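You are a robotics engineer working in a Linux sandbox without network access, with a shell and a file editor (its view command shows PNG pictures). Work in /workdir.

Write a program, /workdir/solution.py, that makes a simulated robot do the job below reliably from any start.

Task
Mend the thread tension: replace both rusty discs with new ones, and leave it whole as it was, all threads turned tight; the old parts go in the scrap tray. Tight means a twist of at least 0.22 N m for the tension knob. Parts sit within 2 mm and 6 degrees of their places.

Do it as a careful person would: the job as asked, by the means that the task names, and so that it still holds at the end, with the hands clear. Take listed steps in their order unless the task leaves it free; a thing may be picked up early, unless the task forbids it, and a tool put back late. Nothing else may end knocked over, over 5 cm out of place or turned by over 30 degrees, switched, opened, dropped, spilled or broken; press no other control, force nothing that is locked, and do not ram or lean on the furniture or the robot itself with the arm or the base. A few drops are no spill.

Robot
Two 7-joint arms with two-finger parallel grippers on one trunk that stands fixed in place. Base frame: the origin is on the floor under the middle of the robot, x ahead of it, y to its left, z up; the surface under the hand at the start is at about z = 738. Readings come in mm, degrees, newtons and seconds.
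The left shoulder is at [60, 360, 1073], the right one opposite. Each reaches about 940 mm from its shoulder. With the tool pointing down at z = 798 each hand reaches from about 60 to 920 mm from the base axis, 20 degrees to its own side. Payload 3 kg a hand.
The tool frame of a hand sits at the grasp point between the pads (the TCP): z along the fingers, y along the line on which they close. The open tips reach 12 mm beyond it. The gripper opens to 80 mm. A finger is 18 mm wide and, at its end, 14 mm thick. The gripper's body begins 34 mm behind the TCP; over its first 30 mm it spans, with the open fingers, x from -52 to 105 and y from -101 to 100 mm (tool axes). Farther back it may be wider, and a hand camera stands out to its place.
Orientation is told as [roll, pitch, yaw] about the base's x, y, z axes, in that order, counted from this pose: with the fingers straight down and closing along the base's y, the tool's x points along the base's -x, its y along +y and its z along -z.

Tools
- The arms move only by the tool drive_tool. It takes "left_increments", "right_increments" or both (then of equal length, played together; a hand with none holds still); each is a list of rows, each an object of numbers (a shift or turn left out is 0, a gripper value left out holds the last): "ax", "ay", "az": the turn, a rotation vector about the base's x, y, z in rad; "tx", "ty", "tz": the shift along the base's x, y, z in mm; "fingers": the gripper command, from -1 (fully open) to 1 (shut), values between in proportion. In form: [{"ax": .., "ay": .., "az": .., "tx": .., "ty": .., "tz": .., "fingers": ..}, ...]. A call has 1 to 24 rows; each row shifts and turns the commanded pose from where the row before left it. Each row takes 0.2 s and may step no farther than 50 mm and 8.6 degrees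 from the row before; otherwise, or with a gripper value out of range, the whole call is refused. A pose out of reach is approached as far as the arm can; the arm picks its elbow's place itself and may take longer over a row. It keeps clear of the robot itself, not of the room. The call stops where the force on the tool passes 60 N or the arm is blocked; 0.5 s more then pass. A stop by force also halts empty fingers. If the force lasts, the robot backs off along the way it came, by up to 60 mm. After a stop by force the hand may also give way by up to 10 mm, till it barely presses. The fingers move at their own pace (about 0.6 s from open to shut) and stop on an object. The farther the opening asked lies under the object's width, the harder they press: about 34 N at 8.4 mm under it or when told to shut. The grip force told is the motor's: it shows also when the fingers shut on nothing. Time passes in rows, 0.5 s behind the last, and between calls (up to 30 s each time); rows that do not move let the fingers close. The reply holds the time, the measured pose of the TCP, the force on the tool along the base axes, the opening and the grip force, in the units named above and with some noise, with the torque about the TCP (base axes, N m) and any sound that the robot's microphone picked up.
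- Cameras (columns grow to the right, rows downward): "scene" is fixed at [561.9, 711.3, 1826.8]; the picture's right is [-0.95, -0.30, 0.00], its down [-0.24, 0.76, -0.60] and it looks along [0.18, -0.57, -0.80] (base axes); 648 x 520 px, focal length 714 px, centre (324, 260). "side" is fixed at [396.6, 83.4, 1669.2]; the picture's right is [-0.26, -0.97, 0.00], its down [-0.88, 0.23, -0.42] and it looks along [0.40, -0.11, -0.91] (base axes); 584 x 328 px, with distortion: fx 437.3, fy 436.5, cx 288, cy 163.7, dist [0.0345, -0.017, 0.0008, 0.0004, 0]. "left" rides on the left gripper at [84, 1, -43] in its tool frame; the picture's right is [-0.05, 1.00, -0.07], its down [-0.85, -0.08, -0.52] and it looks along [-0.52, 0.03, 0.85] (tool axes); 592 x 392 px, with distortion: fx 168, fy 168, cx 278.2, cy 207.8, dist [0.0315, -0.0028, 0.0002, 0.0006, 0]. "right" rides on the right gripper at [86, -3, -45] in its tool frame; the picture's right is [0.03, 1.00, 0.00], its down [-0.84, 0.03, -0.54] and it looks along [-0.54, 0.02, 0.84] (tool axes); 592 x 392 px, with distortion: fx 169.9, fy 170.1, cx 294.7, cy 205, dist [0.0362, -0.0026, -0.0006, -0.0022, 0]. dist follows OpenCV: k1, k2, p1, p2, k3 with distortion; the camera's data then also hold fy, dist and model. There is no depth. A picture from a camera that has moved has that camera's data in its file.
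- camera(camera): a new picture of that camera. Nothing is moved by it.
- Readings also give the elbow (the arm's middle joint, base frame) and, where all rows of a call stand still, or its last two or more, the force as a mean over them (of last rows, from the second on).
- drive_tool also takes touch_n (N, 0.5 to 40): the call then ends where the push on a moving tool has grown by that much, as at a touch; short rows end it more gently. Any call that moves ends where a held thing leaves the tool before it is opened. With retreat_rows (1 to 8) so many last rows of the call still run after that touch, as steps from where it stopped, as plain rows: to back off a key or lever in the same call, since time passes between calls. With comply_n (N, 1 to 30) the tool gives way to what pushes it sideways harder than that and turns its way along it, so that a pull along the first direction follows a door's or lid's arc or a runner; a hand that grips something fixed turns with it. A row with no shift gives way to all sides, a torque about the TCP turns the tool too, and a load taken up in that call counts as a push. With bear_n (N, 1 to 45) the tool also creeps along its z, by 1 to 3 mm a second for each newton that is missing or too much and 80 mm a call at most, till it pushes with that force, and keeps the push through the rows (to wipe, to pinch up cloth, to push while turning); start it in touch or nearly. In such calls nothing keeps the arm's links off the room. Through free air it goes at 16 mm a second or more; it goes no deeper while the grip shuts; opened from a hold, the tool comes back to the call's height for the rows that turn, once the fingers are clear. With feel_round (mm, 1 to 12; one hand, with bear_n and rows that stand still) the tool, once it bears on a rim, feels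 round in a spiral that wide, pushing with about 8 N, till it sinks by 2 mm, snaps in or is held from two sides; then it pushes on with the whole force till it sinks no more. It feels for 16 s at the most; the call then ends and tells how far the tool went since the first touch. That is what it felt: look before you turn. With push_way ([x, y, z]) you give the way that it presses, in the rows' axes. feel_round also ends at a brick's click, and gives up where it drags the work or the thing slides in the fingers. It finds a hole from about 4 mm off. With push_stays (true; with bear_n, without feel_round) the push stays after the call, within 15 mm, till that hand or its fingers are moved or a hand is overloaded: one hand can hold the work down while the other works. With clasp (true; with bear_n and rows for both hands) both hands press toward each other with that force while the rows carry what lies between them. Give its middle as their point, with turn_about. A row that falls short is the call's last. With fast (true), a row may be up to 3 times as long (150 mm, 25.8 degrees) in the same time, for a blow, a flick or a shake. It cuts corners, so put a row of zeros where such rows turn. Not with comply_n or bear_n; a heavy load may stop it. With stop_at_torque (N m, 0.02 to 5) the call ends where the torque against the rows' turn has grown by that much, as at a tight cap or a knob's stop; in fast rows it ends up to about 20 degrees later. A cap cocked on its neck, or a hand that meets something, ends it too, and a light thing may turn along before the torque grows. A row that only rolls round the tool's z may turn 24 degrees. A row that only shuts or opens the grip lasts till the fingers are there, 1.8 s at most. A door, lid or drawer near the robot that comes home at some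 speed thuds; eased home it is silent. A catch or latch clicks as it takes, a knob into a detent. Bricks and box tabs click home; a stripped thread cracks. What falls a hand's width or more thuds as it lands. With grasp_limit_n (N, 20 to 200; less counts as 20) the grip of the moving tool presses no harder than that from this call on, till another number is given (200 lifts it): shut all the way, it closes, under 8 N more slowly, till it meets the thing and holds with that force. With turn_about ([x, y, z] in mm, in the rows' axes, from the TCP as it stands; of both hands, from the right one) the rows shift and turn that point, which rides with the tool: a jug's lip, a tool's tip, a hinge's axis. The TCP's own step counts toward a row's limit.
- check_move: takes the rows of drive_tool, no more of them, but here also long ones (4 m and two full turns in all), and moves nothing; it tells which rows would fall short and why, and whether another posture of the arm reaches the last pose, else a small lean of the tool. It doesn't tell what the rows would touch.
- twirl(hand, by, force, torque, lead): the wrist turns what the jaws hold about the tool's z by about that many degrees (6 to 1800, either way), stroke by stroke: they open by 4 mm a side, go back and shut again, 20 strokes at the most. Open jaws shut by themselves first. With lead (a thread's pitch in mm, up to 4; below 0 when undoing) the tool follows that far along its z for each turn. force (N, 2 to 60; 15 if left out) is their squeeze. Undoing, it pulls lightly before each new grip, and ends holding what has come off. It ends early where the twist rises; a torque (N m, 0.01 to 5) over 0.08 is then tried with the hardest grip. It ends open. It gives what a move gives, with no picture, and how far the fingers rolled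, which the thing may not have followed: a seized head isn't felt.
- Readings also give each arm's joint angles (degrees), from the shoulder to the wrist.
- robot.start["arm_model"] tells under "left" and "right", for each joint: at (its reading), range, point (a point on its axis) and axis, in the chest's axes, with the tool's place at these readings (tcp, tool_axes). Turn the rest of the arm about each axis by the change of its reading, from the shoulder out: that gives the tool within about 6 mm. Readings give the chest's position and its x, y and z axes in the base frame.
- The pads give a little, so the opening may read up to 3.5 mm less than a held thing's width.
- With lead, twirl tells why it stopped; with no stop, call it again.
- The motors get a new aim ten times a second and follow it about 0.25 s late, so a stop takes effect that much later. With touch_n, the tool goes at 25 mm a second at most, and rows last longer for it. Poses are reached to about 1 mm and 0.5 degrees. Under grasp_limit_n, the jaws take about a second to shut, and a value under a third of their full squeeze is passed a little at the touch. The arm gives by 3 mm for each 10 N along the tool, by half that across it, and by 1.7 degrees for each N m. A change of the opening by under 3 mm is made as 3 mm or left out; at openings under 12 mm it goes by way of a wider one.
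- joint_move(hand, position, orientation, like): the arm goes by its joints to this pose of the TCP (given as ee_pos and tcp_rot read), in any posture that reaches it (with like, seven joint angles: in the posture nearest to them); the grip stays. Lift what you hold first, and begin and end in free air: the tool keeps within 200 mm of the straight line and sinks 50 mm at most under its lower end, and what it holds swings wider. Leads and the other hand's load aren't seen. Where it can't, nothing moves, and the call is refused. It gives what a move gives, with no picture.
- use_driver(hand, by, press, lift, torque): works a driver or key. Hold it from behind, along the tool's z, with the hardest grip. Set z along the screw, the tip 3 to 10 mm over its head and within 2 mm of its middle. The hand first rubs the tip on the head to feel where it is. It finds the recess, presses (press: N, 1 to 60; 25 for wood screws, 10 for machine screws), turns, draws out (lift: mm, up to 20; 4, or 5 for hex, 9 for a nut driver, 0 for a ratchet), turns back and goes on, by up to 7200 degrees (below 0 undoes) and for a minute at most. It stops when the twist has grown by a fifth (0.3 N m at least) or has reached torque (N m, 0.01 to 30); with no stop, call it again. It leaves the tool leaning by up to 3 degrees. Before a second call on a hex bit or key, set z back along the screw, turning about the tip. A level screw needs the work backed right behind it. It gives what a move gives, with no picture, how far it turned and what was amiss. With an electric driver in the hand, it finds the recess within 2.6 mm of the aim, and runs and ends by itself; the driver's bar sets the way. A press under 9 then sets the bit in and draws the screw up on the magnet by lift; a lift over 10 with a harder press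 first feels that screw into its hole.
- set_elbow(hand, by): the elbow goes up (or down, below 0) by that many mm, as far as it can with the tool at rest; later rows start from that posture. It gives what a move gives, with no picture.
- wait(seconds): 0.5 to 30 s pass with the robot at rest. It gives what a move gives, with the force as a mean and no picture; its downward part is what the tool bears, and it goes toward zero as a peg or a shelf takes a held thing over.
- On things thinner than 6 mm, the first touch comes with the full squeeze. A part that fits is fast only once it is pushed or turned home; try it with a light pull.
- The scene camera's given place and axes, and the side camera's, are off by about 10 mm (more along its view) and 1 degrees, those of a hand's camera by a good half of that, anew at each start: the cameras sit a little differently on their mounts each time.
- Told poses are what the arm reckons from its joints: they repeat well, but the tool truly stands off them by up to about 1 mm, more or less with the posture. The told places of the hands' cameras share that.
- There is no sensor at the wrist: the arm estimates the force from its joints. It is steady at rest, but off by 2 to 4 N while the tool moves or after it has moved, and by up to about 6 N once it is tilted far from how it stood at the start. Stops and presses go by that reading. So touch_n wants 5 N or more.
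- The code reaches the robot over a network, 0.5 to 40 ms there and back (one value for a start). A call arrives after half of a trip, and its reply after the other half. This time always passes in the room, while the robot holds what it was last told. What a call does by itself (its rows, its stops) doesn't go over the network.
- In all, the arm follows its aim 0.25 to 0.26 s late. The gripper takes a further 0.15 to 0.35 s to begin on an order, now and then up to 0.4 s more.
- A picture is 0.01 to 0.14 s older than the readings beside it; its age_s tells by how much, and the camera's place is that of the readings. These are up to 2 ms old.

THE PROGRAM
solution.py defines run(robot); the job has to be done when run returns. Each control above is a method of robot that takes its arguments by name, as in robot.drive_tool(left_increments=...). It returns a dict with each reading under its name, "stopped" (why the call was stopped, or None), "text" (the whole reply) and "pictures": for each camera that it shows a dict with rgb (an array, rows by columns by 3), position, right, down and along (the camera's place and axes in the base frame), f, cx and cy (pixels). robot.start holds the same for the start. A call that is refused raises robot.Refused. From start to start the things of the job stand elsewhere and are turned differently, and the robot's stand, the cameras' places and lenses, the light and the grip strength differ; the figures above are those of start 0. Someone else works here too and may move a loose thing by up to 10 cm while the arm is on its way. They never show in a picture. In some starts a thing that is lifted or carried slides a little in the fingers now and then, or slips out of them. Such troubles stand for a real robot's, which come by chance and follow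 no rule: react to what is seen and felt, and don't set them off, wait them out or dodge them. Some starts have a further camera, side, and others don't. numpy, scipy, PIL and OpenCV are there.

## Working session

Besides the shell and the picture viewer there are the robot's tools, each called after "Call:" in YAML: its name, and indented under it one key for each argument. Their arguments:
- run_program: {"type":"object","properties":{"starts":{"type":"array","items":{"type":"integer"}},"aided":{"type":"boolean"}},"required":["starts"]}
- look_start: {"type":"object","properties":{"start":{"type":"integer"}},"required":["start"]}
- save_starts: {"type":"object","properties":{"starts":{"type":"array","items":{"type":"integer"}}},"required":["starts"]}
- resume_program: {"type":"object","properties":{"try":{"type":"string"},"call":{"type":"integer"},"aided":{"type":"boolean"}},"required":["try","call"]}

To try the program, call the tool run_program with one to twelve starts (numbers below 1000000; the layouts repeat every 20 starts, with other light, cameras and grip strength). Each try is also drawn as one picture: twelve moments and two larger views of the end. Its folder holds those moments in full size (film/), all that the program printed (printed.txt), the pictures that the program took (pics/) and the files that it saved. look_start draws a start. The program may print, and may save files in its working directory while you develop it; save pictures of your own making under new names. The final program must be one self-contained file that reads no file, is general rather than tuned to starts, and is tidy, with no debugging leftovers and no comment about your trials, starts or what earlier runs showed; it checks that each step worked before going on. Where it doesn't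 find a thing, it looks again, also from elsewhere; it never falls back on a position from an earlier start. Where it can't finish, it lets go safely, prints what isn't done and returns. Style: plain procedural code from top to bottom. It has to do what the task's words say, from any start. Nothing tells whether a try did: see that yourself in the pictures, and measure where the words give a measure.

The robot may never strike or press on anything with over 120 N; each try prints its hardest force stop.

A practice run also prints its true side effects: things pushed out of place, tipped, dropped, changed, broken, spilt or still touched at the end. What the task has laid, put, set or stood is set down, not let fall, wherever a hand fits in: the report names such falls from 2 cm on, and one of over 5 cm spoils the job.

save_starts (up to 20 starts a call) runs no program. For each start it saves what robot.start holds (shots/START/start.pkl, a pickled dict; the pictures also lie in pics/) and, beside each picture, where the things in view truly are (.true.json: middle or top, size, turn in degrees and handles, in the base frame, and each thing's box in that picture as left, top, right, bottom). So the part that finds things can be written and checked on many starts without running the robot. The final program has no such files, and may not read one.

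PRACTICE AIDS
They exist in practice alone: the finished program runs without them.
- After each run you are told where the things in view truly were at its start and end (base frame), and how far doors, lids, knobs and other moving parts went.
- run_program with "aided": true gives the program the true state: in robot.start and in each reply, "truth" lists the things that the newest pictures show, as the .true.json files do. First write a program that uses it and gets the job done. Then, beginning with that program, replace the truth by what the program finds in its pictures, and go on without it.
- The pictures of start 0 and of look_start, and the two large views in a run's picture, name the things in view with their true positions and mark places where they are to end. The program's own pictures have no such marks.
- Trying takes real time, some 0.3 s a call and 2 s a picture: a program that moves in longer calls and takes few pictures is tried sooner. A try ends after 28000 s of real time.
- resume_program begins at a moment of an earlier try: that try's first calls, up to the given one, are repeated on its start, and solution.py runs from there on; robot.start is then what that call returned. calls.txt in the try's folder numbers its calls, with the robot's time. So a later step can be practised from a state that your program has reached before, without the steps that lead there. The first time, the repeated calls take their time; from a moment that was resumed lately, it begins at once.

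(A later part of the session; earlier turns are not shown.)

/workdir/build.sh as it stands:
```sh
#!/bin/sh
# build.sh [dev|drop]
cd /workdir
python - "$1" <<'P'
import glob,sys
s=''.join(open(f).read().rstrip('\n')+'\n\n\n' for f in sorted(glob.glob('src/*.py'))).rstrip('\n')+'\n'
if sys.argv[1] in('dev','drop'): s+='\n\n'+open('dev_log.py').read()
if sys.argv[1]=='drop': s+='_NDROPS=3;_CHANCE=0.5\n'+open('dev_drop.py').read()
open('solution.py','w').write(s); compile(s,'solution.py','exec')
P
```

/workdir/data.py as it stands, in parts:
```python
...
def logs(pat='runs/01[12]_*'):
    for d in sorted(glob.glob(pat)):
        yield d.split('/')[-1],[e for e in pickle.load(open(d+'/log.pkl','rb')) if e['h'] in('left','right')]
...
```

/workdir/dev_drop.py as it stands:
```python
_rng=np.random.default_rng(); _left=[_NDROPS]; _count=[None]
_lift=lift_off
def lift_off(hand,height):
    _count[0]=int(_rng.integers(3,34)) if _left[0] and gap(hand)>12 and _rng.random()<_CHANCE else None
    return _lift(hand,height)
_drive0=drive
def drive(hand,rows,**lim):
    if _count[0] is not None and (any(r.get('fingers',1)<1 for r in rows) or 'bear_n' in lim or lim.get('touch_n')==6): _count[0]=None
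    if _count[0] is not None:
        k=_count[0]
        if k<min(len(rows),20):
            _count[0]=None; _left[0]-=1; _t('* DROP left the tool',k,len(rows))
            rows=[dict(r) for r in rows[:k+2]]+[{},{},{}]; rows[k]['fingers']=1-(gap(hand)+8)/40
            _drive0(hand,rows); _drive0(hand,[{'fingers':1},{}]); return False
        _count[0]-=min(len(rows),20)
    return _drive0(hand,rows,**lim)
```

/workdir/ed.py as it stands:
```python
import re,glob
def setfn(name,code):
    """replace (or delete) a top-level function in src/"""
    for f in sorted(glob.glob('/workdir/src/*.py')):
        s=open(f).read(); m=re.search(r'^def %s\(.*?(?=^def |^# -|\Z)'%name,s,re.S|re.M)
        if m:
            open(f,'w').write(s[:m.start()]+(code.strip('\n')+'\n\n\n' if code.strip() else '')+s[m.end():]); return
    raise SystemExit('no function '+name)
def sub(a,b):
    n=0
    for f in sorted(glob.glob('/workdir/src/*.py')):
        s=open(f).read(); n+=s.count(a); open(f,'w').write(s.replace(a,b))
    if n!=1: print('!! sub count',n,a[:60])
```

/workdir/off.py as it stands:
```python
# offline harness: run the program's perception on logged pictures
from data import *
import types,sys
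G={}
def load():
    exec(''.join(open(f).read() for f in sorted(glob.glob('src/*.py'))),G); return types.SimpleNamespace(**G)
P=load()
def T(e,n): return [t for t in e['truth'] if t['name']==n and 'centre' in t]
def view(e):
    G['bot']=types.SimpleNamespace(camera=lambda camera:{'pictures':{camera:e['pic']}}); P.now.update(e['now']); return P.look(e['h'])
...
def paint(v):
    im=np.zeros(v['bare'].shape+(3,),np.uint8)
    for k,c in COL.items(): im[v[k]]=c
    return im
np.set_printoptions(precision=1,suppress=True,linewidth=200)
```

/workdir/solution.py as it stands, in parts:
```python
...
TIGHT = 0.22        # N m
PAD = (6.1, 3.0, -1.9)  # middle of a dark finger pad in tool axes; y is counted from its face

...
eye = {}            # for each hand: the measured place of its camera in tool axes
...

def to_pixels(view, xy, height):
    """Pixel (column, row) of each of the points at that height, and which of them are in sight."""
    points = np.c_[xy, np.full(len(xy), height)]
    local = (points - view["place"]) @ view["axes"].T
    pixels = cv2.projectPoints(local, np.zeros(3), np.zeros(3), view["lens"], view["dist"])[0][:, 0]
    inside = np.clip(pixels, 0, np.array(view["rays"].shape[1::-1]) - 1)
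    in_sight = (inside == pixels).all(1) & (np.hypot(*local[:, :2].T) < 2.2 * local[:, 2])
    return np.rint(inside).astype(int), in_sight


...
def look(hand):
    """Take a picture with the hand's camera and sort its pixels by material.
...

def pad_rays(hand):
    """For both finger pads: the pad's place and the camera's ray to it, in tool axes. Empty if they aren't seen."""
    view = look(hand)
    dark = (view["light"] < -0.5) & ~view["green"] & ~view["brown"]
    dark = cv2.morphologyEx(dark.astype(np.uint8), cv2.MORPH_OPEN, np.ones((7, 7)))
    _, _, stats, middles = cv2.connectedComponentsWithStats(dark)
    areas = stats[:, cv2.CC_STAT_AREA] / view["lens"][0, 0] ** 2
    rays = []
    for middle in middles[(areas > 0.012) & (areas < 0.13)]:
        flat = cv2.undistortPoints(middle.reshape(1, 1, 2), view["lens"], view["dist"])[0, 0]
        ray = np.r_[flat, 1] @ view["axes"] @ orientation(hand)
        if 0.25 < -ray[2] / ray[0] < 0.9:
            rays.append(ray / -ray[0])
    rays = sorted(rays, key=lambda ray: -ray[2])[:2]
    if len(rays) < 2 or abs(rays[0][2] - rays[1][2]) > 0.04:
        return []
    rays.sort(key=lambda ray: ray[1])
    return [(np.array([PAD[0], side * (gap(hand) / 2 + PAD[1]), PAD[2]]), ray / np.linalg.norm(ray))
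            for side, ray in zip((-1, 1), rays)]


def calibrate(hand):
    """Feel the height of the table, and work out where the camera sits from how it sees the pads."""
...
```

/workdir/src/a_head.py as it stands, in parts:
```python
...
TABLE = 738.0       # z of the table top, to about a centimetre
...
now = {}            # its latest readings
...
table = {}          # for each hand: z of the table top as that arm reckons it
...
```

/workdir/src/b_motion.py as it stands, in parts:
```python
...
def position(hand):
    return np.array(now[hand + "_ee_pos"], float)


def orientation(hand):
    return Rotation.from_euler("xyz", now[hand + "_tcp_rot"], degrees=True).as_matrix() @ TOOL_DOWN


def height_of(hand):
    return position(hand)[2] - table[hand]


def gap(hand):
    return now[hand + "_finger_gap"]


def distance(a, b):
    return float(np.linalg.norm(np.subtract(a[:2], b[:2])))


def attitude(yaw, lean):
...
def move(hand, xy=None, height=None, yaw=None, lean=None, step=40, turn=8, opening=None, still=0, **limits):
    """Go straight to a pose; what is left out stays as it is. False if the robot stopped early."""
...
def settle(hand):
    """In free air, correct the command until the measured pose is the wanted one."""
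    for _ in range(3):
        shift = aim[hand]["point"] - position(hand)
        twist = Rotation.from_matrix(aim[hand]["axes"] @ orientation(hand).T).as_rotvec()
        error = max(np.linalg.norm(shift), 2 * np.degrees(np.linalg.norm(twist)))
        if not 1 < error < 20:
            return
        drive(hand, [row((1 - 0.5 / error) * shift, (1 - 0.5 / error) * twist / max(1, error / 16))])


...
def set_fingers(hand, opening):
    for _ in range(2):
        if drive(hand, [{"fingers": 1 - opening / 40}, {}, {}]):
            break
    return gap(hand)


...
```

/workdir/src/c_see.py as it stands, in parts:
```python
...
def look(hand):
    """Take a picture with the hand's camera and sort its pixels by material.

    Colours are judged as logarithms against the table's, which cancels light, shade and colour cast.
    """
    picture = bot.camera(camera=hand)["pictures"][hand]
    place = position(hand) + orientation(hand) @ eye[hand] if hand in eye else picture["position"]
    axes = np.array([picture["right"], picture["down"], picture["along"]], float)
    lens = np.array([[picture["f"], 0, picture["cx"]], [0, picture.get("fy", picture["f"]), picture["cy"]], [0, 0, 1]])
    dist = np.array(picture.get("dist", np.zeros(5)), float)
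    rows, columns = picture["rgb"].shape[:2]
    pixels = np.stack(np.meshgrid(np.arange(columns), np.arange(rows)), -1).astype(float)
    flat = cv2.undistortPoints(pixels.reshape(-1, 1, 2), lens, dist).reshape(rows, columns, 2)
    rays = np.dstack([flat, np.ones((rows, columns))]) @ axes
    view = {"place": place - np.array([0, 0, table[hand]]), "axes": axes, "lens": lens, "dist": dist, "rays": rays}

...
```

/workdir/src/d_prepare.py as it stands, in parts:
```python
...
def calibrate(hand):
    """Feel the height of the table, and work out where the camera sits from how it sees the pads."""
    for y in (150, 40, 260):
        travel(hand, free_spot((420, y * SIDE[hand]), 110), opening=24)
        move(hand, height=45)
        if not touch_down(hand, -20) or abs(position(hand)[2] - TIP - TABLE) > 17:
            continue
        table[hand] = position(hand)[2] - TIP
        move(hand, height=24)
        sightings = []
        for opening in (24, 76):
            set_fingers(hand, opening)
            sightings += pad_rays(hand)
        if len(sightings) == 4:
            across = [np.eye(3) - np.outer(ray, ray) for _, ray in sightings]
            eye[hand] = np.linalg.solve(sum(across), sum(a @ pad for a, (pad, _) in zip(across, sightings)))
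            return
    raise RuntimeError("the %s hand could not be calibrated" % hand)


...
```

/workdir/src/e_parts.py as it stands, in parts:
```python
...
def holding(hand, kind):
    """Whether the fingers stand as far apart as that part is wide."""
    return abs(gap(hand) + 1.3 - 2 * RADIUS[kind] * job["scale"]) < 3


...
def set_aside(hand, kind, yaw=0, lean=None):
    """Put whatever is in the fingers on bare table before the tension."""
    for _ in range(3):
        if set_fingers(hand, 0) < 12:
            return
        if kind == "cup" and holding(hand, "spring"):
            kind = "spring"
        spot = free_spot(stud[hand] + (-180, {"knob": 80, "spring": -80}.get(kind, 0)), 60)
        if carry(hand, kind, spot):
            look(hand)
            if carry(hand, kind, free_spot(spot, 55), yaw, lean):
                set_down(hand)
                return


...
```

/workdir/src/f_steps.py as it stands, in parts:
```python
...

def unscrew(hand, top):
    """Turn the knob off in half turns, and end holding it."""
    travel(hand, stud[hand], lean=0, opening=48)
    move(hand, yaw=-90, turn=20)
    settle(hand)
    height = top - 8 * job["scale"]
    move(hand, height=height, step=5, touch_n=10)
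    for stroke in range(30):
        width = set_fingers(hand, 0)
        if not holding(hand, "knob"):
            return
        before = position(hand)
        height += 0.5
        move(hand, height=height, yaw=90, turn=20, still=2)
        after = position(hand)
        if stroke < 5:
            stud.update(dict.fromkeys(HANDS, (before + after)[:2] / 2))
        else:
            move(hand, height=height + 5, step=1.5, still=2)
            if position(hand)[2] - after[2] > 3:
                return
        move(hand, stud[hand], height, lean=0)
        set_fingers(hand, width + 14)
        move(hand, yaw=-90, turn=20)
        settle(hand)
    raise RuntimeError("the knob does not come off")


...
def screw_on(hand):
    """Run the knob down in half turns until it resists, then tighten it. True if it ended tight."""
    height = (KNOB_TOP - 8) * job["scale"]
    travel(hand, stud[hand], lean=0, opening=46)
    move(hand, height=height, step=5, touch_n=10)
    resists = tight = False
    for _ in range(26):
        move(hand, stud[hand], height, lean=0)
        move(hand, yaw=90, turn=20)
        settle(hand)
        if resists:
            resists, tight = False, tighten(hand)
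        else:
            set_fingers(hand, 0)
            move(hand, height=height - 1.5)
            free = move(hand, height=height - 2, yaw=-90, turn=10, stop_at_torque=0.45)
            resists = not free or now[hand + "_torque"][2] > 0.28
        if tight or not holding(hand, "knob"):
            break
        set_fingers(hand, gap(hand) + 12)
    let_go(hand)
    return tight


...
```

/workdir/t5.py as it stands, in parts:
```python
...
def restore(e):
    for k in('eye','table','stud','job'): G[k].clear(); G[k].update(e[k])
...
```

```bash
cd /workdir && cat t5.py | head -50; cat > t15.py <<'EOF'
from t5 import *
def rect(e,v,side,half=16,pitch=0.2):
    h=e['h']; O=P.orientation(h); told=(e['pic']['position']-P.position(h))@O
    st=np.arange(-half,half+.01,pitch); Y,Z=np.meshgrid(st,-st)
    pts=np.c_[np.full(Y.size,9.),side*(P.gap(h)/2+8+Y.ravel()),12+Z.ravel()]
    px=cv2.projectPoints((pts-told)@O.T@v['axes'].T,np.zeros(3),np.zeros(3),v['lens'],v['dist'])[0].reshape(len(st),len(st),2).astype(np.float32)
    return cv2.remap(e['pic']['rgb'],px,None,cv2.INTER_LINEAR)
ims=[]
for n,L in logs('runs/023_start7[3678]'):
    row=[]
    for h in P.HANDS:
        for e in [e for e in L if e['tag'].startswith('pad_rays') and e['h']==h][:2]:
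            v=restore(e); row+=[rect(e,v,s) for s in(-1,1)]
    ims.append(np.hstack(row))
cv2.imwrite('/tmp/a.png',np.vstack(ims)[...,::-1])
EOF
python t15.py
```

```text
from off import *
def restore(e):
    for k in('eye','table','stud','job'): G[k].clear(); G[k].update(e[k])
    c=P.grid((550,0),450,5); G['job'].update(cells=c,bare=np.zeros(len(c),np.uint8)); G['job'].setdefault('middle hue',0.46); return view(e)
if __name__=='__main__':
  n,L=next(logs('runs/013_start4')); ims=[]
  for e in [e for e in L if 'search' in e['tag'] or 'pick_up' in e['tag']][:5]:
    v=restore(e); print(P.find_parts(v,'rusty'),[P.fit_cylinder(v,o,1,6) for o in P.outlines(v,'rust',3)]); ims+=[e['pic']['rgb'],paint(v)]
  tile(ims[:2]+ims[-2:],2)
```

View /tmp/a.png

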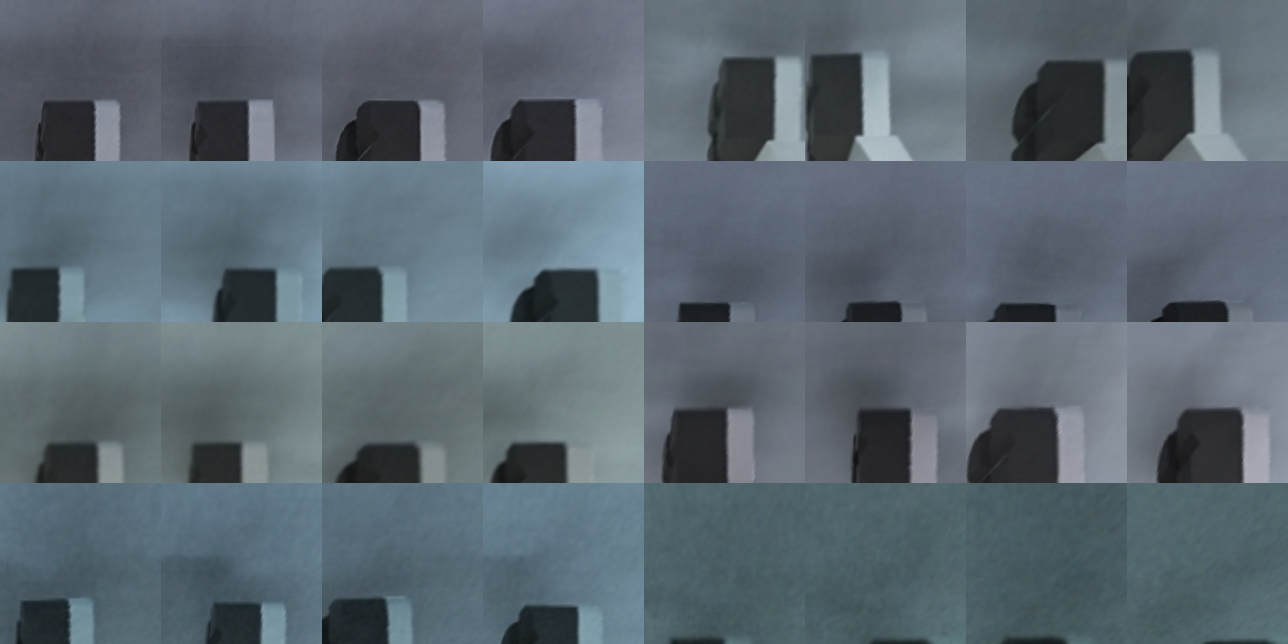

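```bash
cd /workdir && cat off.py | head -40; cp solution.py sol_023.py; cat > e10.py <<'EOF'
from ed import *
setfn('pad_rays','''
def pad_rays(hand):
    """For both fingers: the corner where the dark pad meets the light finger at the tip, and the camera's ray to it.

    Both are in tool axes. A corner that isn't seen is left out.
    """
    view = look(hand)
    ys, zs = np.meshgrid(np.arange(-25, 25, 0.2), np.arange(-25, 25, 0.2))
    sightings = []
    for side in (-1, 1):
        corner = np.array([PAD[0], side * (gap(hand) / 2 + PAD[1]), PAD[2]])
        rays = corner + np.dstack([0 * ys, side * ys, zs]) - eye[hand]
        pixels = project(view, rays.reshape(-1, 3) @ orientation(hand).T).reshape(*ys.shape, 2)
        light = cv2.remap(view["light"], pixels.astype(np.float32), None, cv2.INTER_LINEAR, None, cv2.BORDER_REPLICATE)
        tip_edge = np.roll(cv2.blur(np.gradient(light, axis=0), (21, 7)), 18, axis=1)
        outer_edge = np.roll(cv2.blur(np.gradient(light, axis=1), (7, 15)), 14, axis=0)
        sharpness = np.sqrt(np.maximum(tip_edge, 0) * np.maximum(outer_edge, 0))
        if sharpness.max() > 0.015:
            ray = rays.reshape(-1, 3)[sharpness.argmax()]
            sightings.append((corner, ray / np.linalg.norm(ray), sharpness.max()))
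    return sightings
''')
setfn('to_pixels','''
def project(view, rays):
    """Pixel (column, row) at which each of the rays from the camera shows."""
    return cv2.projectPoints(rays @ view["axes"].T, np.zeros(3), np.zeros(3), view["lens"], view["dist"])[0][:, 0]


def to_pixels(view, xy, height):
    """Pixel of each of the points at that height, and which of them are in sight."""
    rays = np.c_[xy, np.full(len(xy), height)] - view["place"]
    pixels = project(view, rays)
    inside = np.clip(pixels, 0, np.array(view["rays"].shape[1::-1]) - 1)
    in_sight = (inside == pixels).all(1) & (rays @ view["axes"][2] > 0.414 * np.linalg.norm(rays, axis=1))
    return np.rint(inside).astype(int), in_sight
''')
sub('PAD = (6.1, 3.0, -1.9)  # middle of a dark finger pad in tool axes; y is counted from its face','PAD = (9.0, 9.0, 8.0)  # outer corner of a finger pad in tool axes; y is counted from its face')
EOF
python e10.py; ./build.sh dev; cat > t16.py <<'EOF'
from t5 import *
import importlib.util, pickle
from multiprocessing import Pool
def one(pat):
  out=[]
  for n,L in logs(pat):
    for h in P.HANDS:
        E=[e for e in L if e['tag'].startswith('pad_rays') and e['h']==h][-2:]
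        if len(E)<2: continue
        S=[]
        for e in E:
            restore(e); told=(e['pic']['position']-P.position(h))@P.orientation(h); G['eye'][h]=told
            S+=[(np.sign(c[1]),P.gap(h),r,s) for c,r,s in P.pad_rays(h)]
        out.append(dict(n=n,h=h,S=S,told=told,old=L[-1]['eye'].get(h),f=e['pic']['f']))
  return out
if __name__=='__main__':
    seen={}
    for d in sorted(glob.glob('runs/01[4-9]*')+glob.glob('runs/02[02-9]*')):
        if os.path.exists(d+'/log.pkl'): seen[d.split('start')[1]]=d
    with Pool(4) as p: R=sum(p.map(one,list(seen.values())),[])
    pickle.dump(R,open('pads.pkl','wb')); print(len(R))
EOF
sed -i '1a import os,glob' t16.py; nproc; time python t16.py
```

```text
# offline harness: run the program's perception on logged pictures
from data import *
import types,sys
G={}
def load():
    exec(''.join(open(f).read() for f in sorted(glob.glob('src/*.py'))),G); return types.SimpleNamespace(**G)
P=load()
def T(e,n): return [t for t in e['truth'] if t['name']==n and 'centre' in t]
def view(e):
    G['bot']=types.SimpleNamespace(camera=lambda camera:{'pictures':{camera:e['pic']}}); P.now.update(e['now']); return P.look(e['h'])
COL=dict(bare=(60,60,90),steel=(255,255,255),green=(0,255,0),brown=(200,130,0),rust=(255,0,0),dark=(255,0,255))
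def paint(v):
    im=np.zeros(v['bare'].shape+(3,),np.uint8)
    for k,c in COL.items(): im[v[k]]=c
    return im
np.set_printoptions(precision=1,suppress=True,linewidth=200)
2
120
real	0m29.052s
user	0m52.231s
sys	0m4.605s
```

```bash
cd /workdir && cat > t17.py <<'EOF'
import pickle,numpy as np
from scipy.optimize import least_squares
np.set_printoptions(precision=2,suppress=True,linewidth=200)
R=pickle.load(open('pads.pkl','rb'))
print([ (r['n'],r['h'],len(r['S'])) for r in R if len(r['S'])!=4])
R=[r for r in R if len(r['S'])==4]
print('sharp',np.percentile([s[3] for r in R for s in r['S']],[0,1,5,50,100])*100)
def solve(r,PAD):
    A=[np.eye(3)-np.outer(s[2],s[2]) for s in r['S']]; p=[np.array([PAD[0],s[0]*(s[1]/2+PAD[1]),PAD[2]]) for s in r['S']]
    c=np.linalg.solve(sum(A),sum(a@q for a,q in zip(A,p))); return c,np.array([a@(q-c) for a,q in zip(A,p)])
y=least_squares(lambda y:np.concatenate([solve(r,(9,y[0],8))[1].ravel() for r in R]),[9.],loss='soft_l1',f_scale=.2).x[0]; print('y',y)
PAD=(9,y,8)
res=np.array([np.linalg.norm(solve(r,PAD)[1],axis=1).max() for r in R]); print('res',np.percentile(res,[0,50,95,99,100]))
C=np.array([solve(r,PAD)[0] for r in R]); T=np.array([r['told'] for r in R])
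print('c-told mean',(C-T).mean(0),'sd',(C-T).std(0),'min',(C-T).min(0),'max',(C-T).max(0))
ok=[i for i,r in enumerate(R) if r['old'] is not None and int(r['n'][:3])>=20] if R[0]['n'][:3].isdigit() else None
print(R[0]['n'])
D=np.array([C[i]-R[i]['old'] for i in ok]); print(len(D),'c-old',np.median(D,0),D.std(0),D.min(0),D.max(0))
print('true cams',C.mean(0),C.std(0),C.min(0),C.max(0))
EOF
python t17.py; cat t14.py
```

```text
[]
sharp [ 6.08  6.85  8.05 10.43 14.79]
y 9.166587343279842
res [ 0.06  0.23  0.74 13.65 20.3 ]
c-told mean [ 1.24  1.04 -1.99] sd [5.13 3.65 6.56] min [-13.42  -9.79 -19.06] max [14.   11.81 16.72]
015_start20
58 c-old [-0.64 -0.02 -0.09] [0.44 0.33 2.39] [-1.49 -0.53 -0.83] [ 1.43  1.19 18.06]
true cams [ 89.08  -0.45 -45.4 ] [5.79 5.3  6.55] [ 71.64 -10.26 -59.58] [101.25  14.01 -24.04]
# close-look errors (vision minus truth, corrected for the arm's own offset as seen at the stud) and pose margins
from t5 import *
import collections
np.set_printoptions(precision=2)
R=collections.defaultdict(list); ims=[]
NAME=dict(knob='tension knob',disc='tension disc',cup='spring cup',spring='tension spring',rusty='rusty disc')
for pat in sys.argv[1:]:
  for n,L in logs(pat):
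    st=[T(e,'rusty disc')[0]['centre'][:2] for e in L if e['tag'].startswith('find_tension') and T(e,'rusty disc')]
    if not st: continue
    for i,e in enumerate(L):
        if not e['tag'].startswith('look_closely'): continue
        v=restore(e); h=e['h']; p=P.position(h)
        for k in NAME:
            c=p[:2]-((P.eye[h][0]-28,0) if k in('knob','spring') else (0,0))
            for t in T(e,NAME[k]):
                if P.distance(t['centre'],c)>12 or P.distance(t['centre'],st[0])<12: continue
                F=[f for f in P.find_parts(v,k) if P.distance(f['xy'],t['centre'])<15]
                if not F: print('miss',n,i,k); continue
                f=F[0]; m=0
                if k in('knob','spring'):
                    o=min(P.outlines(v,*P.LOOKS[k][:2]),key=lambda o:P.distance(P.to_plane(v,o,10).mean(0),c)); r=P.LOOKS[k][2]
                    up=P.fit_body(v,o,P.body(r))[1]; ly=min(P.fit_body(v,o,P.body(r,0,a))[1] for a in range(0,360,10)); m=ly-up
                    if f['upright']!=(t['tilt']<20 or(k=='spring' and t['tilt']>160)): print('pose',n,i,k,t['tilt'],f['heading'],round(up,2),round(ly,2))
                R[k,round(t['tilt']/90)*90 if k in('knob','spring') else h==P.job['hand']].append([*(f['xy']-t['centre'][:2]-(P.stud[h]-st[0])),f['misfit'],m])
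for k in sorted(R):
    a=np.array(R[k]); print(*k,len(a),'e',a[:,:2].mean(0),a[:,:2].std(0),'max',abs(a[:,:2]).max(0),'mf',np.percentile(a[:,2],[0,50,100]),'ly-up',np.percentile(a[:,3],[0,50,100]))
```

```bash
cd /workdir && cat > e11.py <<'EOF'
from ed import *
sub('np.meshgrid(np.arange(-25, 25, 0.2), np.arange(-25, 25, 0.2))','np.meshgrid(np.arange(-25, 25, 0.2), np.arange(-35, 35, 0.2))')
sub('''        if sharpness.max() > 0.015:
            ray = rays.reshape(-1, 3)[sharpness.argmax()]
''','''        sharpness[:20] = sharpness[:, :20] = 0
        if sharpness.max() > 0.035:
            sharpness[zs < zs[sharpness > 0.035].max() - 3] = 0
            ray = rays.reshape(-1, 3)[sharpness.argmax()]
''')
EOF
python e11.py; python t16.py; cat >> t17.py <<'EOF'
for i in np.argsort(-res)[:4]: print(R[i]['n'],R[i]['h'],res[i],C[i],T[i],[round(s[3],3) for s in R[i]['S']])
EOF
python t17.py
```

```text
120
[]
sharp [ 3.53  6.85  8.05 10.42 14.79]
y 9.178858080680623
res [ 0.06  0.23  0.72  0.79 15.82]
c-told mean [ 1.11  1.02 -2.16] sd [5.19 3.68 6.78] min [-13.4   -9.79 -22.75] max [14.02 11.81 16.71]
015_start20
58 c-old [-0.63 -0.03 -0.1 ] [2.14 0.53 0.8 ] [-16.73  -3.32  -0.61] [1.46 0.52 5.14]
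true cams [ 88.95  -0.47 -45.57] [5.76 5.35 6.54] [ 71.67 -10.27 -59.61] [101.28  14.02 -24.05]
020_start54 right 15.821246416717287 [ 81.83  -7.7  -46.99] [ 91.42  -2.7  -45.66] [np.float32(0.089), np.float32(0.035), np.float32(0.086), np.float32(0.084)]
023_start78 left 0.7937743322710343 [ 91.73  -1.39 -42.1 ] [ 89.48   1.81 -44.64] [np.float32(0.102), np.float32(0.101), np.float32(0.103), np.float32(0.114)]
023_start72 left 0.7806893861993056 [ 91.9   14.02 -54.71] [ 86.2   4.4 -41.5] [np.float32(0.065), np.float32(0.069), np.float32(0.074), np.float32(0.089)]
023_start70 right 0.7740781798499727 [ 90.31  -4.53 -48.98] [ 86.62  -4.28 -46.89] [np.float32(0.114), np.float32(0.113), np.float32(0.113), np.float32(0.113)]
```

```bash
cd /workdir && python - <<'EOF'
from t5 import *
n,L=next(logs('runs/020_start54'))
E=[e for e in L if e['tag'].startswith('pad_rays') and e['h']=='right'][-2:]
cv2.imwrite('/tmp/a.png',np.hstack([e['pic']['rgb'][150:] for e in E])[...,::-1])
EOF
```

```text
(no output)
```

View /tmp/a.png

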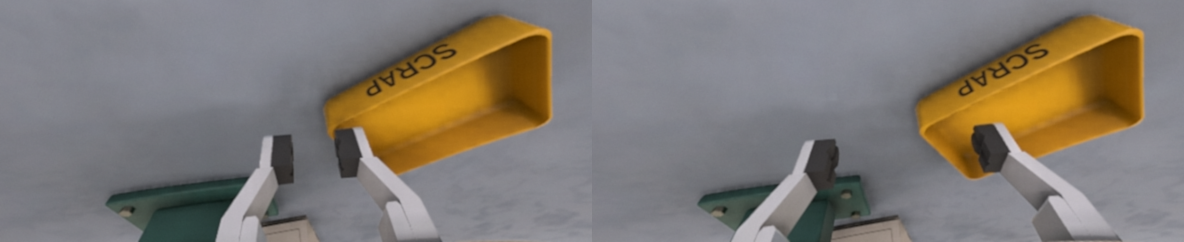

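```bash
cd /workdir && cat > e12.py <<'EOF'
from ed import *
sub('PAD = (9.0, 9.0, 8.0)','PAD = (9.6, 9.2, 8.1)')
sub(', ray / np.linalg.norm(ray), sharpness.max()))',', ray / np.linalg.norm(ray)))')
sub('''    place = position(hand) + orientation(hand) @ eye[hand] if hand in eye else picture["position"]
''','''    eye.setdefault(hand, (picture["position"] - position(hand)) @ orientation(hand))
    place = position(hand) + orientation(hand) @ eye[hand]
''')
sub('''        if len(sightings) == 4:
            across = [np.eye(3) - np.outer(ray, ray) for _, ray in sightings]
            eye[hand] = np.linalg.solve(sum(across), sum(a @ pad for a, (pad, _) in zip(across, sightings)))
            return
    raise RuntimeError("the %s hand could not be calibrated" % hand)
''','''        if len(sightings) < 2:
            continue
        across = np.vstack([np.eye(3) - np.outer(ray, ray) for _, ray in sightings])
        offsets = np.hstack([corner - (corner @ ray) * ray for corner, ray in sightings])
        place = np.linalg.lstsq(across, offsets, rcond=None)[0]
        if np.abs(across @ place - offsets).max() < 1.5:
            eye[hand] = place
            return
    if table[hand] == TABLE:
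        raise RuntimeError("the %s hand did not feel the table" % hand)
    print("The %s camera does not show the pads; going on with its told place." % hand)
''')
EOF
python e12.py; cat > solution.py <<'EOF'
def run(robot):
    def d(tag,rows,**k):
        r=robot.drive_tool(right_increments=rows,**k); print(tag,r['right_ee_pos'],r['right_tcp_rot'][2],r['right_force'],r['right_finger_gap'],r['right_finger_force'],(r['stopped'] or '')[:40])
    d('still',[{},{}])
    d('close',[{'fingers':1},{},{}])
    d('open',[{'fingers':1-43/40},{},{}])
    for i in range(8): d('up',[{'tz':2}])
EOF
```

```text
(no output)
```

Call:
resume_program:
  try: "runs/023_start77"
  call: 348

```text
start 77: the program ran to its end; ended at 574 s after 11 calls; force stops 0; side effects: the hand isn't clear of tension knob; picture: runs/025_start77/film.png
truly, at the start (base frame, mm): tension disc middle [674.0, -162.0, 761.0], turned 63.0 degrees; tension disc middle [633.0, -222.0, 761.0], turned 82.0 degrees; spring cup middle [672.0, -31.0, 814.0], turned -97.0 degrees; tension spring middle [672.0, -31.0, 827.0], turned -97.0 degrees; tension knob middle [672.0, -31.0, 853.0], turned -50.0 degrees; rusty disc middle [672.0, -31.0, 803.0], turned -97.0 degrees; rusty disc middle [672.0, -31.0, 807.0], turned -97.0 degrees; scrap tray top [753.0, 173.0, 742.0], turned -46.0 degrees; peg board middle [654.0, -192.0, 752.0], turned -124.0 degrees; scrap tray middle [753.0, 173.0, 750.0], turned -46.0 degrees
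truly, at the end (base frame, mm): tension disc middle [672.0, -30.0, 807.0], turned 63.0 degrees; tension disc middle [672.0, -30.0, 803.0], turned 82.0 degrees; spring cup middle [672.0, -30.0, 814.0], turned -97.0 degrees; tension spring middle [672.0, -30.0, 827.0], turned -97.0 degrees; tension knob middle [672.0, -31.0, 856.0], turned -136.0 degrees; rusty disc middle [749.0, 173.0, 744.0], turned -97.0 degrees; rusty disc middle [755.0, 173.0, 748.0], turned -96.0 degrees; scrap tray top [753.0, 173.0, 742.0], turned -46.0 degrees; peg board middle [654.0, -192.0, 752.0], turned -124.0 degrees; scrap tray middle [753.0, 173.0, 750.0], turned -46.0 degrees; leaflet middle [897.0, -153.0, 869.0], turned -83.0 degrees
still [677.2, -30.5, 855.8] -90.6 [17.2, 5.5, -2.2] 41.8 0.0 
close [671.7, -30.5, 855.5] -90.5 [0.3, 0.7, 0.8] 31.0 65.9 
open [677.0, -30.3, 856.0] -90.3 [17.4, 4.4, -3.7] 41.5 0.1 
up [677.0, -30.3, 856.0] -90.3 [17.9, 4.7, -5.6] 41.5 0.2 
up [676.9, -30.3, 856.0] -90.3 [19.2, 5.3, -9.0] 41.5 0.1 
up [676.9, -30.3, 856.0] -90.3 [18.7, 6.5, -12.3] 41.5 0.0 
up [672.3, -30.4, 862.9] -90.1 [0.5, 0.5, 2.1] 43.0 0.2 
up [672.3, -29.9, 865.4] -90.1 [0.6, -0.6, 1.7] 43.0 0.0 
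up [672.5, -29.8, 867.5] -90.1 [0.1, -0.4, 1.1] 43.0 0.0 
up [672.1, -29.9, 868.4] -90.1 [0.4, -0.1, 1.8] 43.0 0.0 
up [672.3, -29.9, 871.2] -90.1 [0.2, 0.4, 1.6] 43.0 0.0
```

```bash
cd /workdir && cat > e13.py <<'EOF'
from ed import *
setfn('gap','''
def gap(hand):
    return now[hand + "_finger_gap"]


def is_pushed(hand):
    return np.linalg.norm(now[hand + "_force"]) > 10
''')
sub('        if not 1 < error < 20:\n','        if is_pushed(hand) or not 1 < error < 20:\n')
sub('''def unscrew(hand, top):''','''def release_knob(hand):
    """Open the fingers round the knob. A pad that clings to it is drawn off upward."""
    set_fingers(hand, gap(hand) + 13)
    if is_pushed(hand):
        height = height_of(hand)
        move(hand, height=height + 25, step=3)
        move(hand, height=height, step=5, touch_n=10)


def unscrew(hand, top):''')
sub('        width = set_fingers(hand, 0)\n        if not holding(hand, "knob"):','        set_fingers(hand, 0)\n        if not holding(hand, "knob"):')
sub('        set_fingers(hand, width + 14)\n','        release_knob(hand)\n')
sub('        set_fingers(hand, gap(hand) + 12)\n','        release_knob(hand)\n')
EOF
python e13.py; ./build.sh dev; sed -i "s/S+=\[(np.sign(c\[1\]),P.gap(h),r,s) for c,r,s in/S+=[(np.sign(c[1]),P.gap(h),r,0) for c,r in/" t16.py
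```

```text
(no output)
```

Call:
run_program:
  starts: [76,78,81,82,83,84,85,86,87,88,89,90]

```text
start 76: the program ran to its end; ended at 706 s after 416 calls; force stops 0; side effects: none; picture: runs/026_start76/film.png
truly, at the start (base frame, mm): tension disc middle [636.0, -126.0, 765.0], turned -87.0 degrees; tension disc middle [665.0, -189.0, 765.0], turned 127.0 degrees; spring cup middle [756.0, 4.0, 816.0], turned -100.0 degrees; tension spring middle [756.0, 4.0, 828.0], turned -100.0 degrees; tension knob middle [756.0, 4.0, 852.0], turned -100.0 degrees; rusty disc middle [756.0, 4.0, 805.0], turned -100.0 degrees; rusty disc middle [756.0, 4.0, 809.0], turned -100.0 degrees; scrap tray top [748.0, 223.0, 747.0], turned -70.0 degrees; scrap tray middle [748.0, 223.0, 756.0], turned -70.0 degrees; peg board middle [650.0, -158.0, 758.0], turned -65.0 degrees; leaflet middle [985.0, 97.0, 872.0], turned -94.0 degrees
truly, at the end (base frame, mm): tension disc middle [756.0, 4.0, 805.0], turned -87.0 degrees; tension disc middle [756.0, 4.0, 809.0], turned 127.0 degrees; spring cup middle [755.0, 4.0, 816.0], turned -101.0 degrees; tension spring middle [755.0, 4.0, 828.0], turned -101.0 degrees; tension knob middle [756.0, 4.0, 852.0], turned 166.0 degrees; rusty disc middle [752.0, 222.0, 749.0], turned -96.0 degrees; rusty disc middle [753.0, 223.0, 753.0], turned -96.0 degrees; scrap tray top [748.0, 223.0, 747.0], turned -70.0 degrees

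start 78: the program ran to its end; ended at 705 s after 431 calls; force stops 0; side effects: none; picture: runs/026_start78/film.png
truly, at the start (base frame, mm): tension disc middle [582.0, -224.0, 756.0], turned -52.0 degrees; tension disc middle [613.0, -292.0, 756.0], turned 96.0 degrees; spring cup middle [674.0, -67.0, 810.0], turned -84.0 degrees; tension spring middle [674.0, -67.0, 823.0], turned -84.0 degrees; tension knob middle [674.0, -67.0, 851.0], turned -146.0 degrees; rusty disc middle [674.0, -67.0, 798.0], turned -84.0 degrees; rusty disc middle [674.0, -67.0, 803.0], turned -84.0 degrees; scrap tray top [634.0, 147.0, 736.0], turned -104.0 degrees; peg board middle [598.0, -258.0, 747.0], turned -65.0 degrees; scrap tray middle [634.0, 147.0, 744.0], turned -104.0 degrees
truly, at the end (base frame, mm): tension disc middle [675.0, -67.0, 798.0], turned -52.0 degrees; tension disc middle [674.0, -66.0, 803.0], turned 95.0 degrees; spring cup middle [675.0, -67.0, 809.0], turned -84.0 degrees; tension spring middle [675.0, -66.0, 823.0], turned -85.0 degrees; tension knob middle [674.0, -67.0, 849.0], turned -39.0 degrees; rusty disc middle [640.0, 147.0, 738.0], turned -84.0 degrees; rusty disc middle [641.0, 147.0, 742.0], turned -84.0 degrees; scrap tray top [634.0, 147.0, 736.0], turned -104.0 degrees; peg board middle [598.0, -258.0, 747.0], turned -65.0 degrees

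start 81: the program ran to its end; ended at 686 s after 418 calls; force stops 0; side effects: none; picture: runs/026_start81/film.png
truly, at the start (base frame, mm): tension disc middle [834.0, -202.0, 756.0], turned -64.0 degrees; tension disc middle [846.0, -269.0, 756.0], turned -71.0 degrees; spring cup middle [782.0, 11.0, 805.0], turned -76.0 degrees; tension spring middle [782.0, 11.0, 818.0], turned -76.0 degrees; tension knob middle [782.0, 11.0, 843.0], turned 109.0 degrees; rusty disc middle [782.0, 11.0, 795.0], turned -76.0 degrees; rusty disc middle [782.0, 11.0, 799.0], turned -76.0 degrees; scrap tray top [706.0, 194.0, 739.0], turned -43.0 degrees; scrap tray middle [706.0, 194.0, 747.0], turned -43.0 degrees; peg board middle [840.0, -236.0, 749.0], turned -80.0 degrees
truly, at the end (base frame, mm): tension disc middle [782.0, 11.0, 795.0], turned -66.0 degrees; tension disc middle [782.0, 11.0, 799.0], turned -71.0 degrees; spring cup middle [782.0, 11.0, 805.0], turned -76.0 degrees; tension spring middle [783.0, 11.0, 817.0], turned -76.0 degrees; tension knob middle [782.0, 11.0, 841.0], turned 173.0 degrees; rusty disc middle [711.0, 193.0, 741.0], turned -71.0 degrees; rusty disc middle [712.0, 193.0, 745.0], turned -73.0 degrees; scrap tray top [706.0, 194.0, 739.0], turned -43.0 degrees

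start 82: the program ran to its end; ended at 702 s after 426 calls; force stops 0; side effects: none; picture: runs/026_start82/film.png
truly, at the start (base frame, mm): tension disc middle [789.0, -115.0, 752.0], turned 79.0 degrees; tension disc middle [771.0, -179.0, 752.0], turned 79.0 degrees; spring cup middle [713.0, 101.0, 800.0], turned -83.0 degrees; tension spring middle [713.0, 101.0, 812.0], turned -83.0 degrees; tension knob middle [713.0, 101.0, 836.0], turned -13.0 degrees; rusty disc middle [713.0, 101.0, 790.0], turned -83.0 degrees; rusty disc middle [713.0, 101.0, 794.0], turned -83.0 degrees; scrap tray top [683.0, 275.0, 735.0], turned -53.0 degrees; peg board middle [780.0, -148.0, 744.0], turned -106.0 degrees; scrap tray middle [683.0, 275.0, 743.0], turned -53.0 degrees
truly, at the end (base frame, mm): tension disc middle [713.0, 101.0, 794.0], turned 79.0 degrees; tension disc middle [713.0, 100.0, 790.0], turned 79.0 degrees; spring cup middle [713.0, 101.0, 800.0], turned -83.0 degrees; tension spring middle [713.0, 101.0, 812.0], turned -83.0 degrees; tension knob middle [713.0, 101.0, 835.0], turned -34.0 degrees; rusty disc middle [689.0, 277.0, 737.0], turned -83.0 degrees; rusty disc middle [689.0, 276.0, 741.0], turned -82.0 degrees; scrap tray top [684.0, 280.0, 735.0], turned -53.0 degrees; scrap tray middle [684.0, 280.0, 743.0], turned -53.0 degrees

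start 83: the program ran to its end; ended at 738 s after 446 calls; force stops 0; side effects: none; picture: runs/026_start83/film.png
truly, at the start (base frame, mm): tension disc middle [697.0, -162.0, 759.0], turned -56.0 degrees; tension disc middle [747.0, -215.0, 759.0], turned -63.0 degrees; spring cup middle [728.0, 58.0, 811.0], turned -79.0 degrees; tension spring middle [728.0, 58.0, 824.0], turned -79.0 degrees; tension knob middle [728.0, 58.0, 849.0], turned -79.0 degrees; rusty disc middle [728.0, 58.0, 800.0], turned -79.0 degrees; rusty disc middle [728.0, 58.0, 804.0], turned -79.0 degrees; scrap tray top [590.0, 205.0, 740.0], turned -74.0 degrees; scrap tray middle [590.0, 205.0, 747.0], turned -74.0 degrees; peg board middle [722.0, -188.0, 750.0], turned -47.0 degrees
truly, at the end (base frame, mm): tension disc middle [729.0, 58.0, 800.0], turned -54.0 degrees; tension disc middle [729.0, 58.0, 804.0], turned -63.0 degrees; spring cup middle [729.0, 58.0, 811.0], turned -79.0 degrees; tension spring middle [729.0, 58.0, 824.0], turned -79.0 degrees; tension knob middle [728.0, 58.0, 849.0], turned -66.0 degrees; rusty disc middle [593.0, 204.0, 742.0], turned -79.0 degrees; rusty disc middle [594.0, 204.0, 746.0], turned -79.0 degrees; scrap tray top [592.0, 204.0, 740.0], turned -74.0 degrees; scrap tray middle [592.0, 204.0, 747.0], turned -74.0 degrees

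start 84: the program ran to its end; ended at 777 s after 489 calls; force stops 0; side effects: none; picture: runs/026_start84/film.png
truly, at the start (base frame, mm): tension disc middle [784.0, -242.0, 768.0], turned 109.0 degrees; tension disc middle [785.0, -309.0, 768.0], turned -69.0 degrees; spring cup middle [786.0, -96.0, 816.0], turned -89.0 degrees; tension spring middle [786.0, -96.0, 828.0], turned -89.0 degrees; tension knob middle [786.0, -97.0, 853.0], turned 141.0 degrees; rusty disc middle [786.0, -97.0, 806.0], turned -89.0 degrees; rusty disc middle [786.0, -97.0, 810.0], turned -89.0 degrees; scrap tray top [765.0, 106.0, 750.0], turned -87.0 degrees; scrap tray middle [765.0, 106.0, 758.0], turned -87.0 degrees
truly, at the end (base frame, mm): tension disc middle [786.0, -96.0, 806.0], turned 111.0 degrees; tension disc middle [786.0, -96.0, 810.0], turned -70.0 degrees; spring cup middle [786.0, -96.0, 816.0], turned -89.0 degrees; tension spring middle [786.0, -97.0, 828.0], turned -89.0 degrees; tension knob middle [786.0, -97.0, 851.0], turned 159.0 degrees; rusty disc middle [757.0, 99.0, 752.0], turned -65.0 degrees; rusty disc middle [757.0, 100.0, 756.0], turned -65.0 degrees; scrap tray top [765.0, 106.0, 750.0], turned -87.0 degrees

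start 85: the program ran to its end; ended at 686 s after 436 calls; force stops 0; side effects: none; picture: runs/026_start85/film.png
truly, at the start (base frame, mm): tension disc middle [640.0, -269.0, 767.0], turned -65.0 degrees; tension disc middle [636.0, -335.0, 767.0], turned 93.0 degrees; spring cup middle [668.0, -106.0, 814.0], turned -96.0 degrees; tension spring middle [668.0, -106.0, 826.0], turned -96.0 degrees; tension knob middle [668.0, -106.0, 849.0], turned 157.0 degrees; rusty disc middle [668.0, -106.0, 804.0], turned -96.0 degrees; rusty disc middle [668.0, -106.0, 808.0], turned -96.0 degrees; scrap tray top [633.0, 74.0, 750.0], turned -112.0 degrees; peg board middle [638.0, -302.0, 759.0], turned -93.0 degrees
truly, at the end (base frame, mm): tension disc middle [668.0, -105.0, 804.0], turned -65.0 degrees; tension disc middle [668.0, -105.0, 808.0], turned 92.0 degrees; spring cup middle [668.0, -105.0, 814.0], turned -103.0 degrees; tension spring middle [668.0, -105.0, 826.0], turned -100.0 degrees; tension knob middle [668.0, -106.0, 849.0], turned -133.0 degrees; rusty disc middle [634.0, 75.0, 752.0], turned -97.0 degrees; rusty disc middle [634.0, 75.0, 756.0], turned -97.0 degrees; scrap tray top [634.0, 75.0, 750.0], turned -112.0 degrees; peg board middle [638.0, -302.0, 759.0], turned -93.0 degrees

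start 86: the program ran to its end; ended at 687 s after 413 calls; force stops 0; side effects: none; picture: runs/026_start86/film.png
truly, at the start (base frame, mm): tension disc middle [555.0, -174.0, 751.0], turned 129.0 degrees; tension disc middle [591.0, -229.0, 751.0], turned -61.0 degrees; spring cup middle [724.0, 13.0, 799.0], turned -101.0 degrees; tension spring middle [724.0, 13.0, 811.0], turned -101.0 degrees; tension knob middle [724.0, 13.0, 834.0], turned 4.0 degrees; rusty disc middle [724.0, 13.0, 793.0], turned -101.0 degrees; scrap tray top [763.0, 265.0, 734.0], turned -115.0 degrees; peg board middle [573.0, -201.0, 744.0], turned -56.0 degrees
truly, at the end (base frame, mm): tension disc middle [725.0, 12.0, 789.0], turned 128.0 degrees; tension disc middle [725.0, 12.0, 793.0], turned -61.0 degrees; spring cup middle [725.0, 13.0, 799.0], turned -103.0 degrees; tension spring middle [725.0, 12.0, 811.0], turned -104.0 degrees; tension knob middle [724.0, 13.0, 834.0], turned -144.0 degrees; rusty disc middle [768.0, 266.0, 736.0], turned -101.0 degrees; rusty disc middle [769.0, 266.0, 740.0], turned -100.0 degrees; scrap tray top [764.0, 266.0, 734.0], turned -115.0 degrees; peg board middle [573.0, -201.0, 744.0], turned -56.0 degrees

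start 87: the program ran to its end; ended at 766 s after 462 calls; force stops 0; side effects: none; picture: runs/026_start87/film.png
truly, at the start (base frame, mm): tension disc middle [723.0, 148.0, 757.0], turned -58.0 degrees; tension disc middle [697.0, 216.0, 757.0], turned 120.0 degrees; spring cup middle [742.0, -100.0, 809.0], turned -91.0 degrees; tension spring middle [742.0, -100.0, 822.0], turned -91.0 degrees; tension knob middle [742.0, -100.0, 848.0], turned -118.0 degrees; rusty disc middle [742.0, -100.0, 798.0], turned -91.0 degrees; rusty disc middle [742.0, -100.0, 802.0], turned -91.0 degrees; scrap tray top [626.0, -252.0, 738.0], turned 52.0 degrees; scrap tray middle [626.0, -252.0, 747.0], turned 52.0 degrees; peg board middle [709.0, 182.0, 749.0], turned 111.0 degrees
truly, at the end (base frame, mm): tension disc middle [742.0, -100.0, 798.0], turned -55.0 degrees; tension disc middle [742.0, -100.0, 802.0], turned 123.0 degrees; spring cup middle [742.0, -100.0, 809.0], turned -94.0 degrees; tension spring middle [742.0, -100.0, 822.0], turned -92.0 degrees; tension knob middle [742.0, -100.0, 847.0], turned -148.0 degrees; rusty disc middle [632.0, -254.0, 740.0], turned -91.0 degrees; rusty disc middle [633.0, -254.0, 745.0], turned -92.0 degrees; scrap tray top [627.0, -251.0, 738.0], turned 52.0 degrees; scrap tray middle [627.0, -251.0, 747.0], turned 52.0 degrees

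start 88: the program ran to its end; ended at 736 s after 448 calls; force stops 0; side effects: none; picture: runs/026_start88/film.png
truly, at the start (base frame, mm): tension disc middle [803.0, -116.0, 770.0], turned -132.0 degrees; tension disc middle [781.0, -186.0, 770.0], turned 68.0 degrees; spring cup middle [721.0, 28.0, 822.0], turned -79.0 degrees; tension spring middle [721.0, 28.0, 835.0], turned -79.0 degrees; tension knob middle [721.0, 28.0, 860.0], turned -79.0 degrees; rusty disc middle [721.0, 28.0, 811.0], turned -79.0 degrees; rusty disc middle [721.0, 28.0, 815.0], turned -79.0 degrees; scrap tray top [739.0, 283.0, 751.0], turned -56.0 degrees; scrap tray middle [739.0, 283.0, 759.0], turned -56.0 degrees; peg board middle [792.0, -151.0, 762.0], turned -107.0 degrees
truly, at the end (base frame, mm): tension disc middle [722.0, 28.0, 811.0], turned -133.0 degrees; tension disc middle [722.0, 28.0, 815.0], turned 68.0 degrees; spring cup middle [722.0, 28.0, 822.0], turned -78.0 degrees; tension spring middle [721.0, 28.0, 835.0], turned -79.0 degrees; tension knob middle [721.0, 28.0, 860.0], turned -69.0 degrees; rusty disc middle [745.0, 281.0, 753.0], turned -84.0 degrees; rusty disc middle [745.0, 281.0, 757.0], turned -84.0 degrees; scrap tray top [740.0, 283.0, 751.0], turned -56.0 degrees

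start 89: the program ran to its end; ended at 701 s after 429 calls; force stops 0; side effects: none; picture: runs/026_start89/film.png
truly, at the start (base frame, mm): tension disc middle [654.0, 55.0, 761.0], turned 69.0 degrees; tension disc middle [628.0, -9.0, 761.0], turned 82.0 degrees; spring cup middle [714.0, 165.0, 810.0], turned -78.0 degrees; tension spring middle [714.0, 165.0, 823.0], turned -78.0 degrees; tension knob middle [714.0, 165.0, 847.0], turned -36.0 degrees; rusty disc middle [714.0, 165.0, 800.0], turned -78.0 degrees; rusty disc middle [714.0, 165.0, 804.0], turned -78.0 degrees; scrap tray top [600.0, 322.0, 743.0], turned -104.0 degrees; peg board middle [641.0, 23.0, 753.0], turned -111.0 degrees; scrap tray middle [600.0, 322.0, 751.0], turned -104.0 degrees
truly, at the end (base frame, mm): tension disc middle [715.0, 165.0, 804.0], turned 68.0 degrees; tension disc middle [715.0, 165.0, 800.0], turned 82.0 degrees; spring cup middle [714.0, 165.0, 810.0], turned -77.0 degrees; tension spring middle [715.0, 165.0, 823.0], turned -78.0 degrees; tension knob middle [714.0, 165.0, 846.0], turned -119.0 degrees; rusty disc middle [604.0, 321.0, 745.0], turned -78.0 degrees; rusty disc middle [605.0, 321.0, 749.0], turned -79.0 degrees; scrap tray top [601.0, 321.0, 743.0], turned -104.0 degrees; scrap tray middle [601.0, 321.0, 751.0], turned -104.0 degrees

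start 90: the program ran to its end; ended at 682 s after 422 calls; force stops 0; side effects: none; picture: runs/026_start90/film.png
truly, at the start (base frame, mm): tension disc middle [824.0, -113.0, 771.0], turned -81.0 degrees; tension disc middle [826.0, -181.0, 771.0], turned -97.0 degrees; spring cup middle [748.0, 55.0, 821.0], turned -79.0 degrees; tension spring middle [748.0, 55.0, 833.0], turned -79.0 degrees; tension knob middle [748.0, 55.0, 858.0], turned 55.0 degrees; rusty disc middle [748.0, 55.0, 810.0], turned -79.0 degrees; rusty disc middle [748.0, 55.0, 814.0], turned -79.0 degrees; scrap tray top [654.0, 241.0, 753.0], turned -65.0 degrees; scrap tray middle [654.0, 241.0, 762.0], turned -65.0 degrees
truly, at the end (base frame, mm): tension disc middle [748.0, 56.0, 814.0], turned -83.0 degrees; tension disc middle [748.0, 55.0, 810.0], turned -97.0 degrees; spring cup middle [748.0, 55.0, 821.0], turned -79.0 degrees; tension spring middle [748.0, 55.0, 833.0], turned -79.0 degrees; tension knob middle [748.0, 55.0, 857.0], turned -84.0 degrees; rusty disc middle [660.0, 241.0, 755.0], turned -79.0 degrees; rusty disc middle [661.0, 241.0, 759.0], turned -80.0 degrees; scrap tray top [654.0, 241.0, 753.0], turned -65.0 degrees; scrap tray middle [654.0, 241.0, 762.0], turned -65.0 degrees
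```

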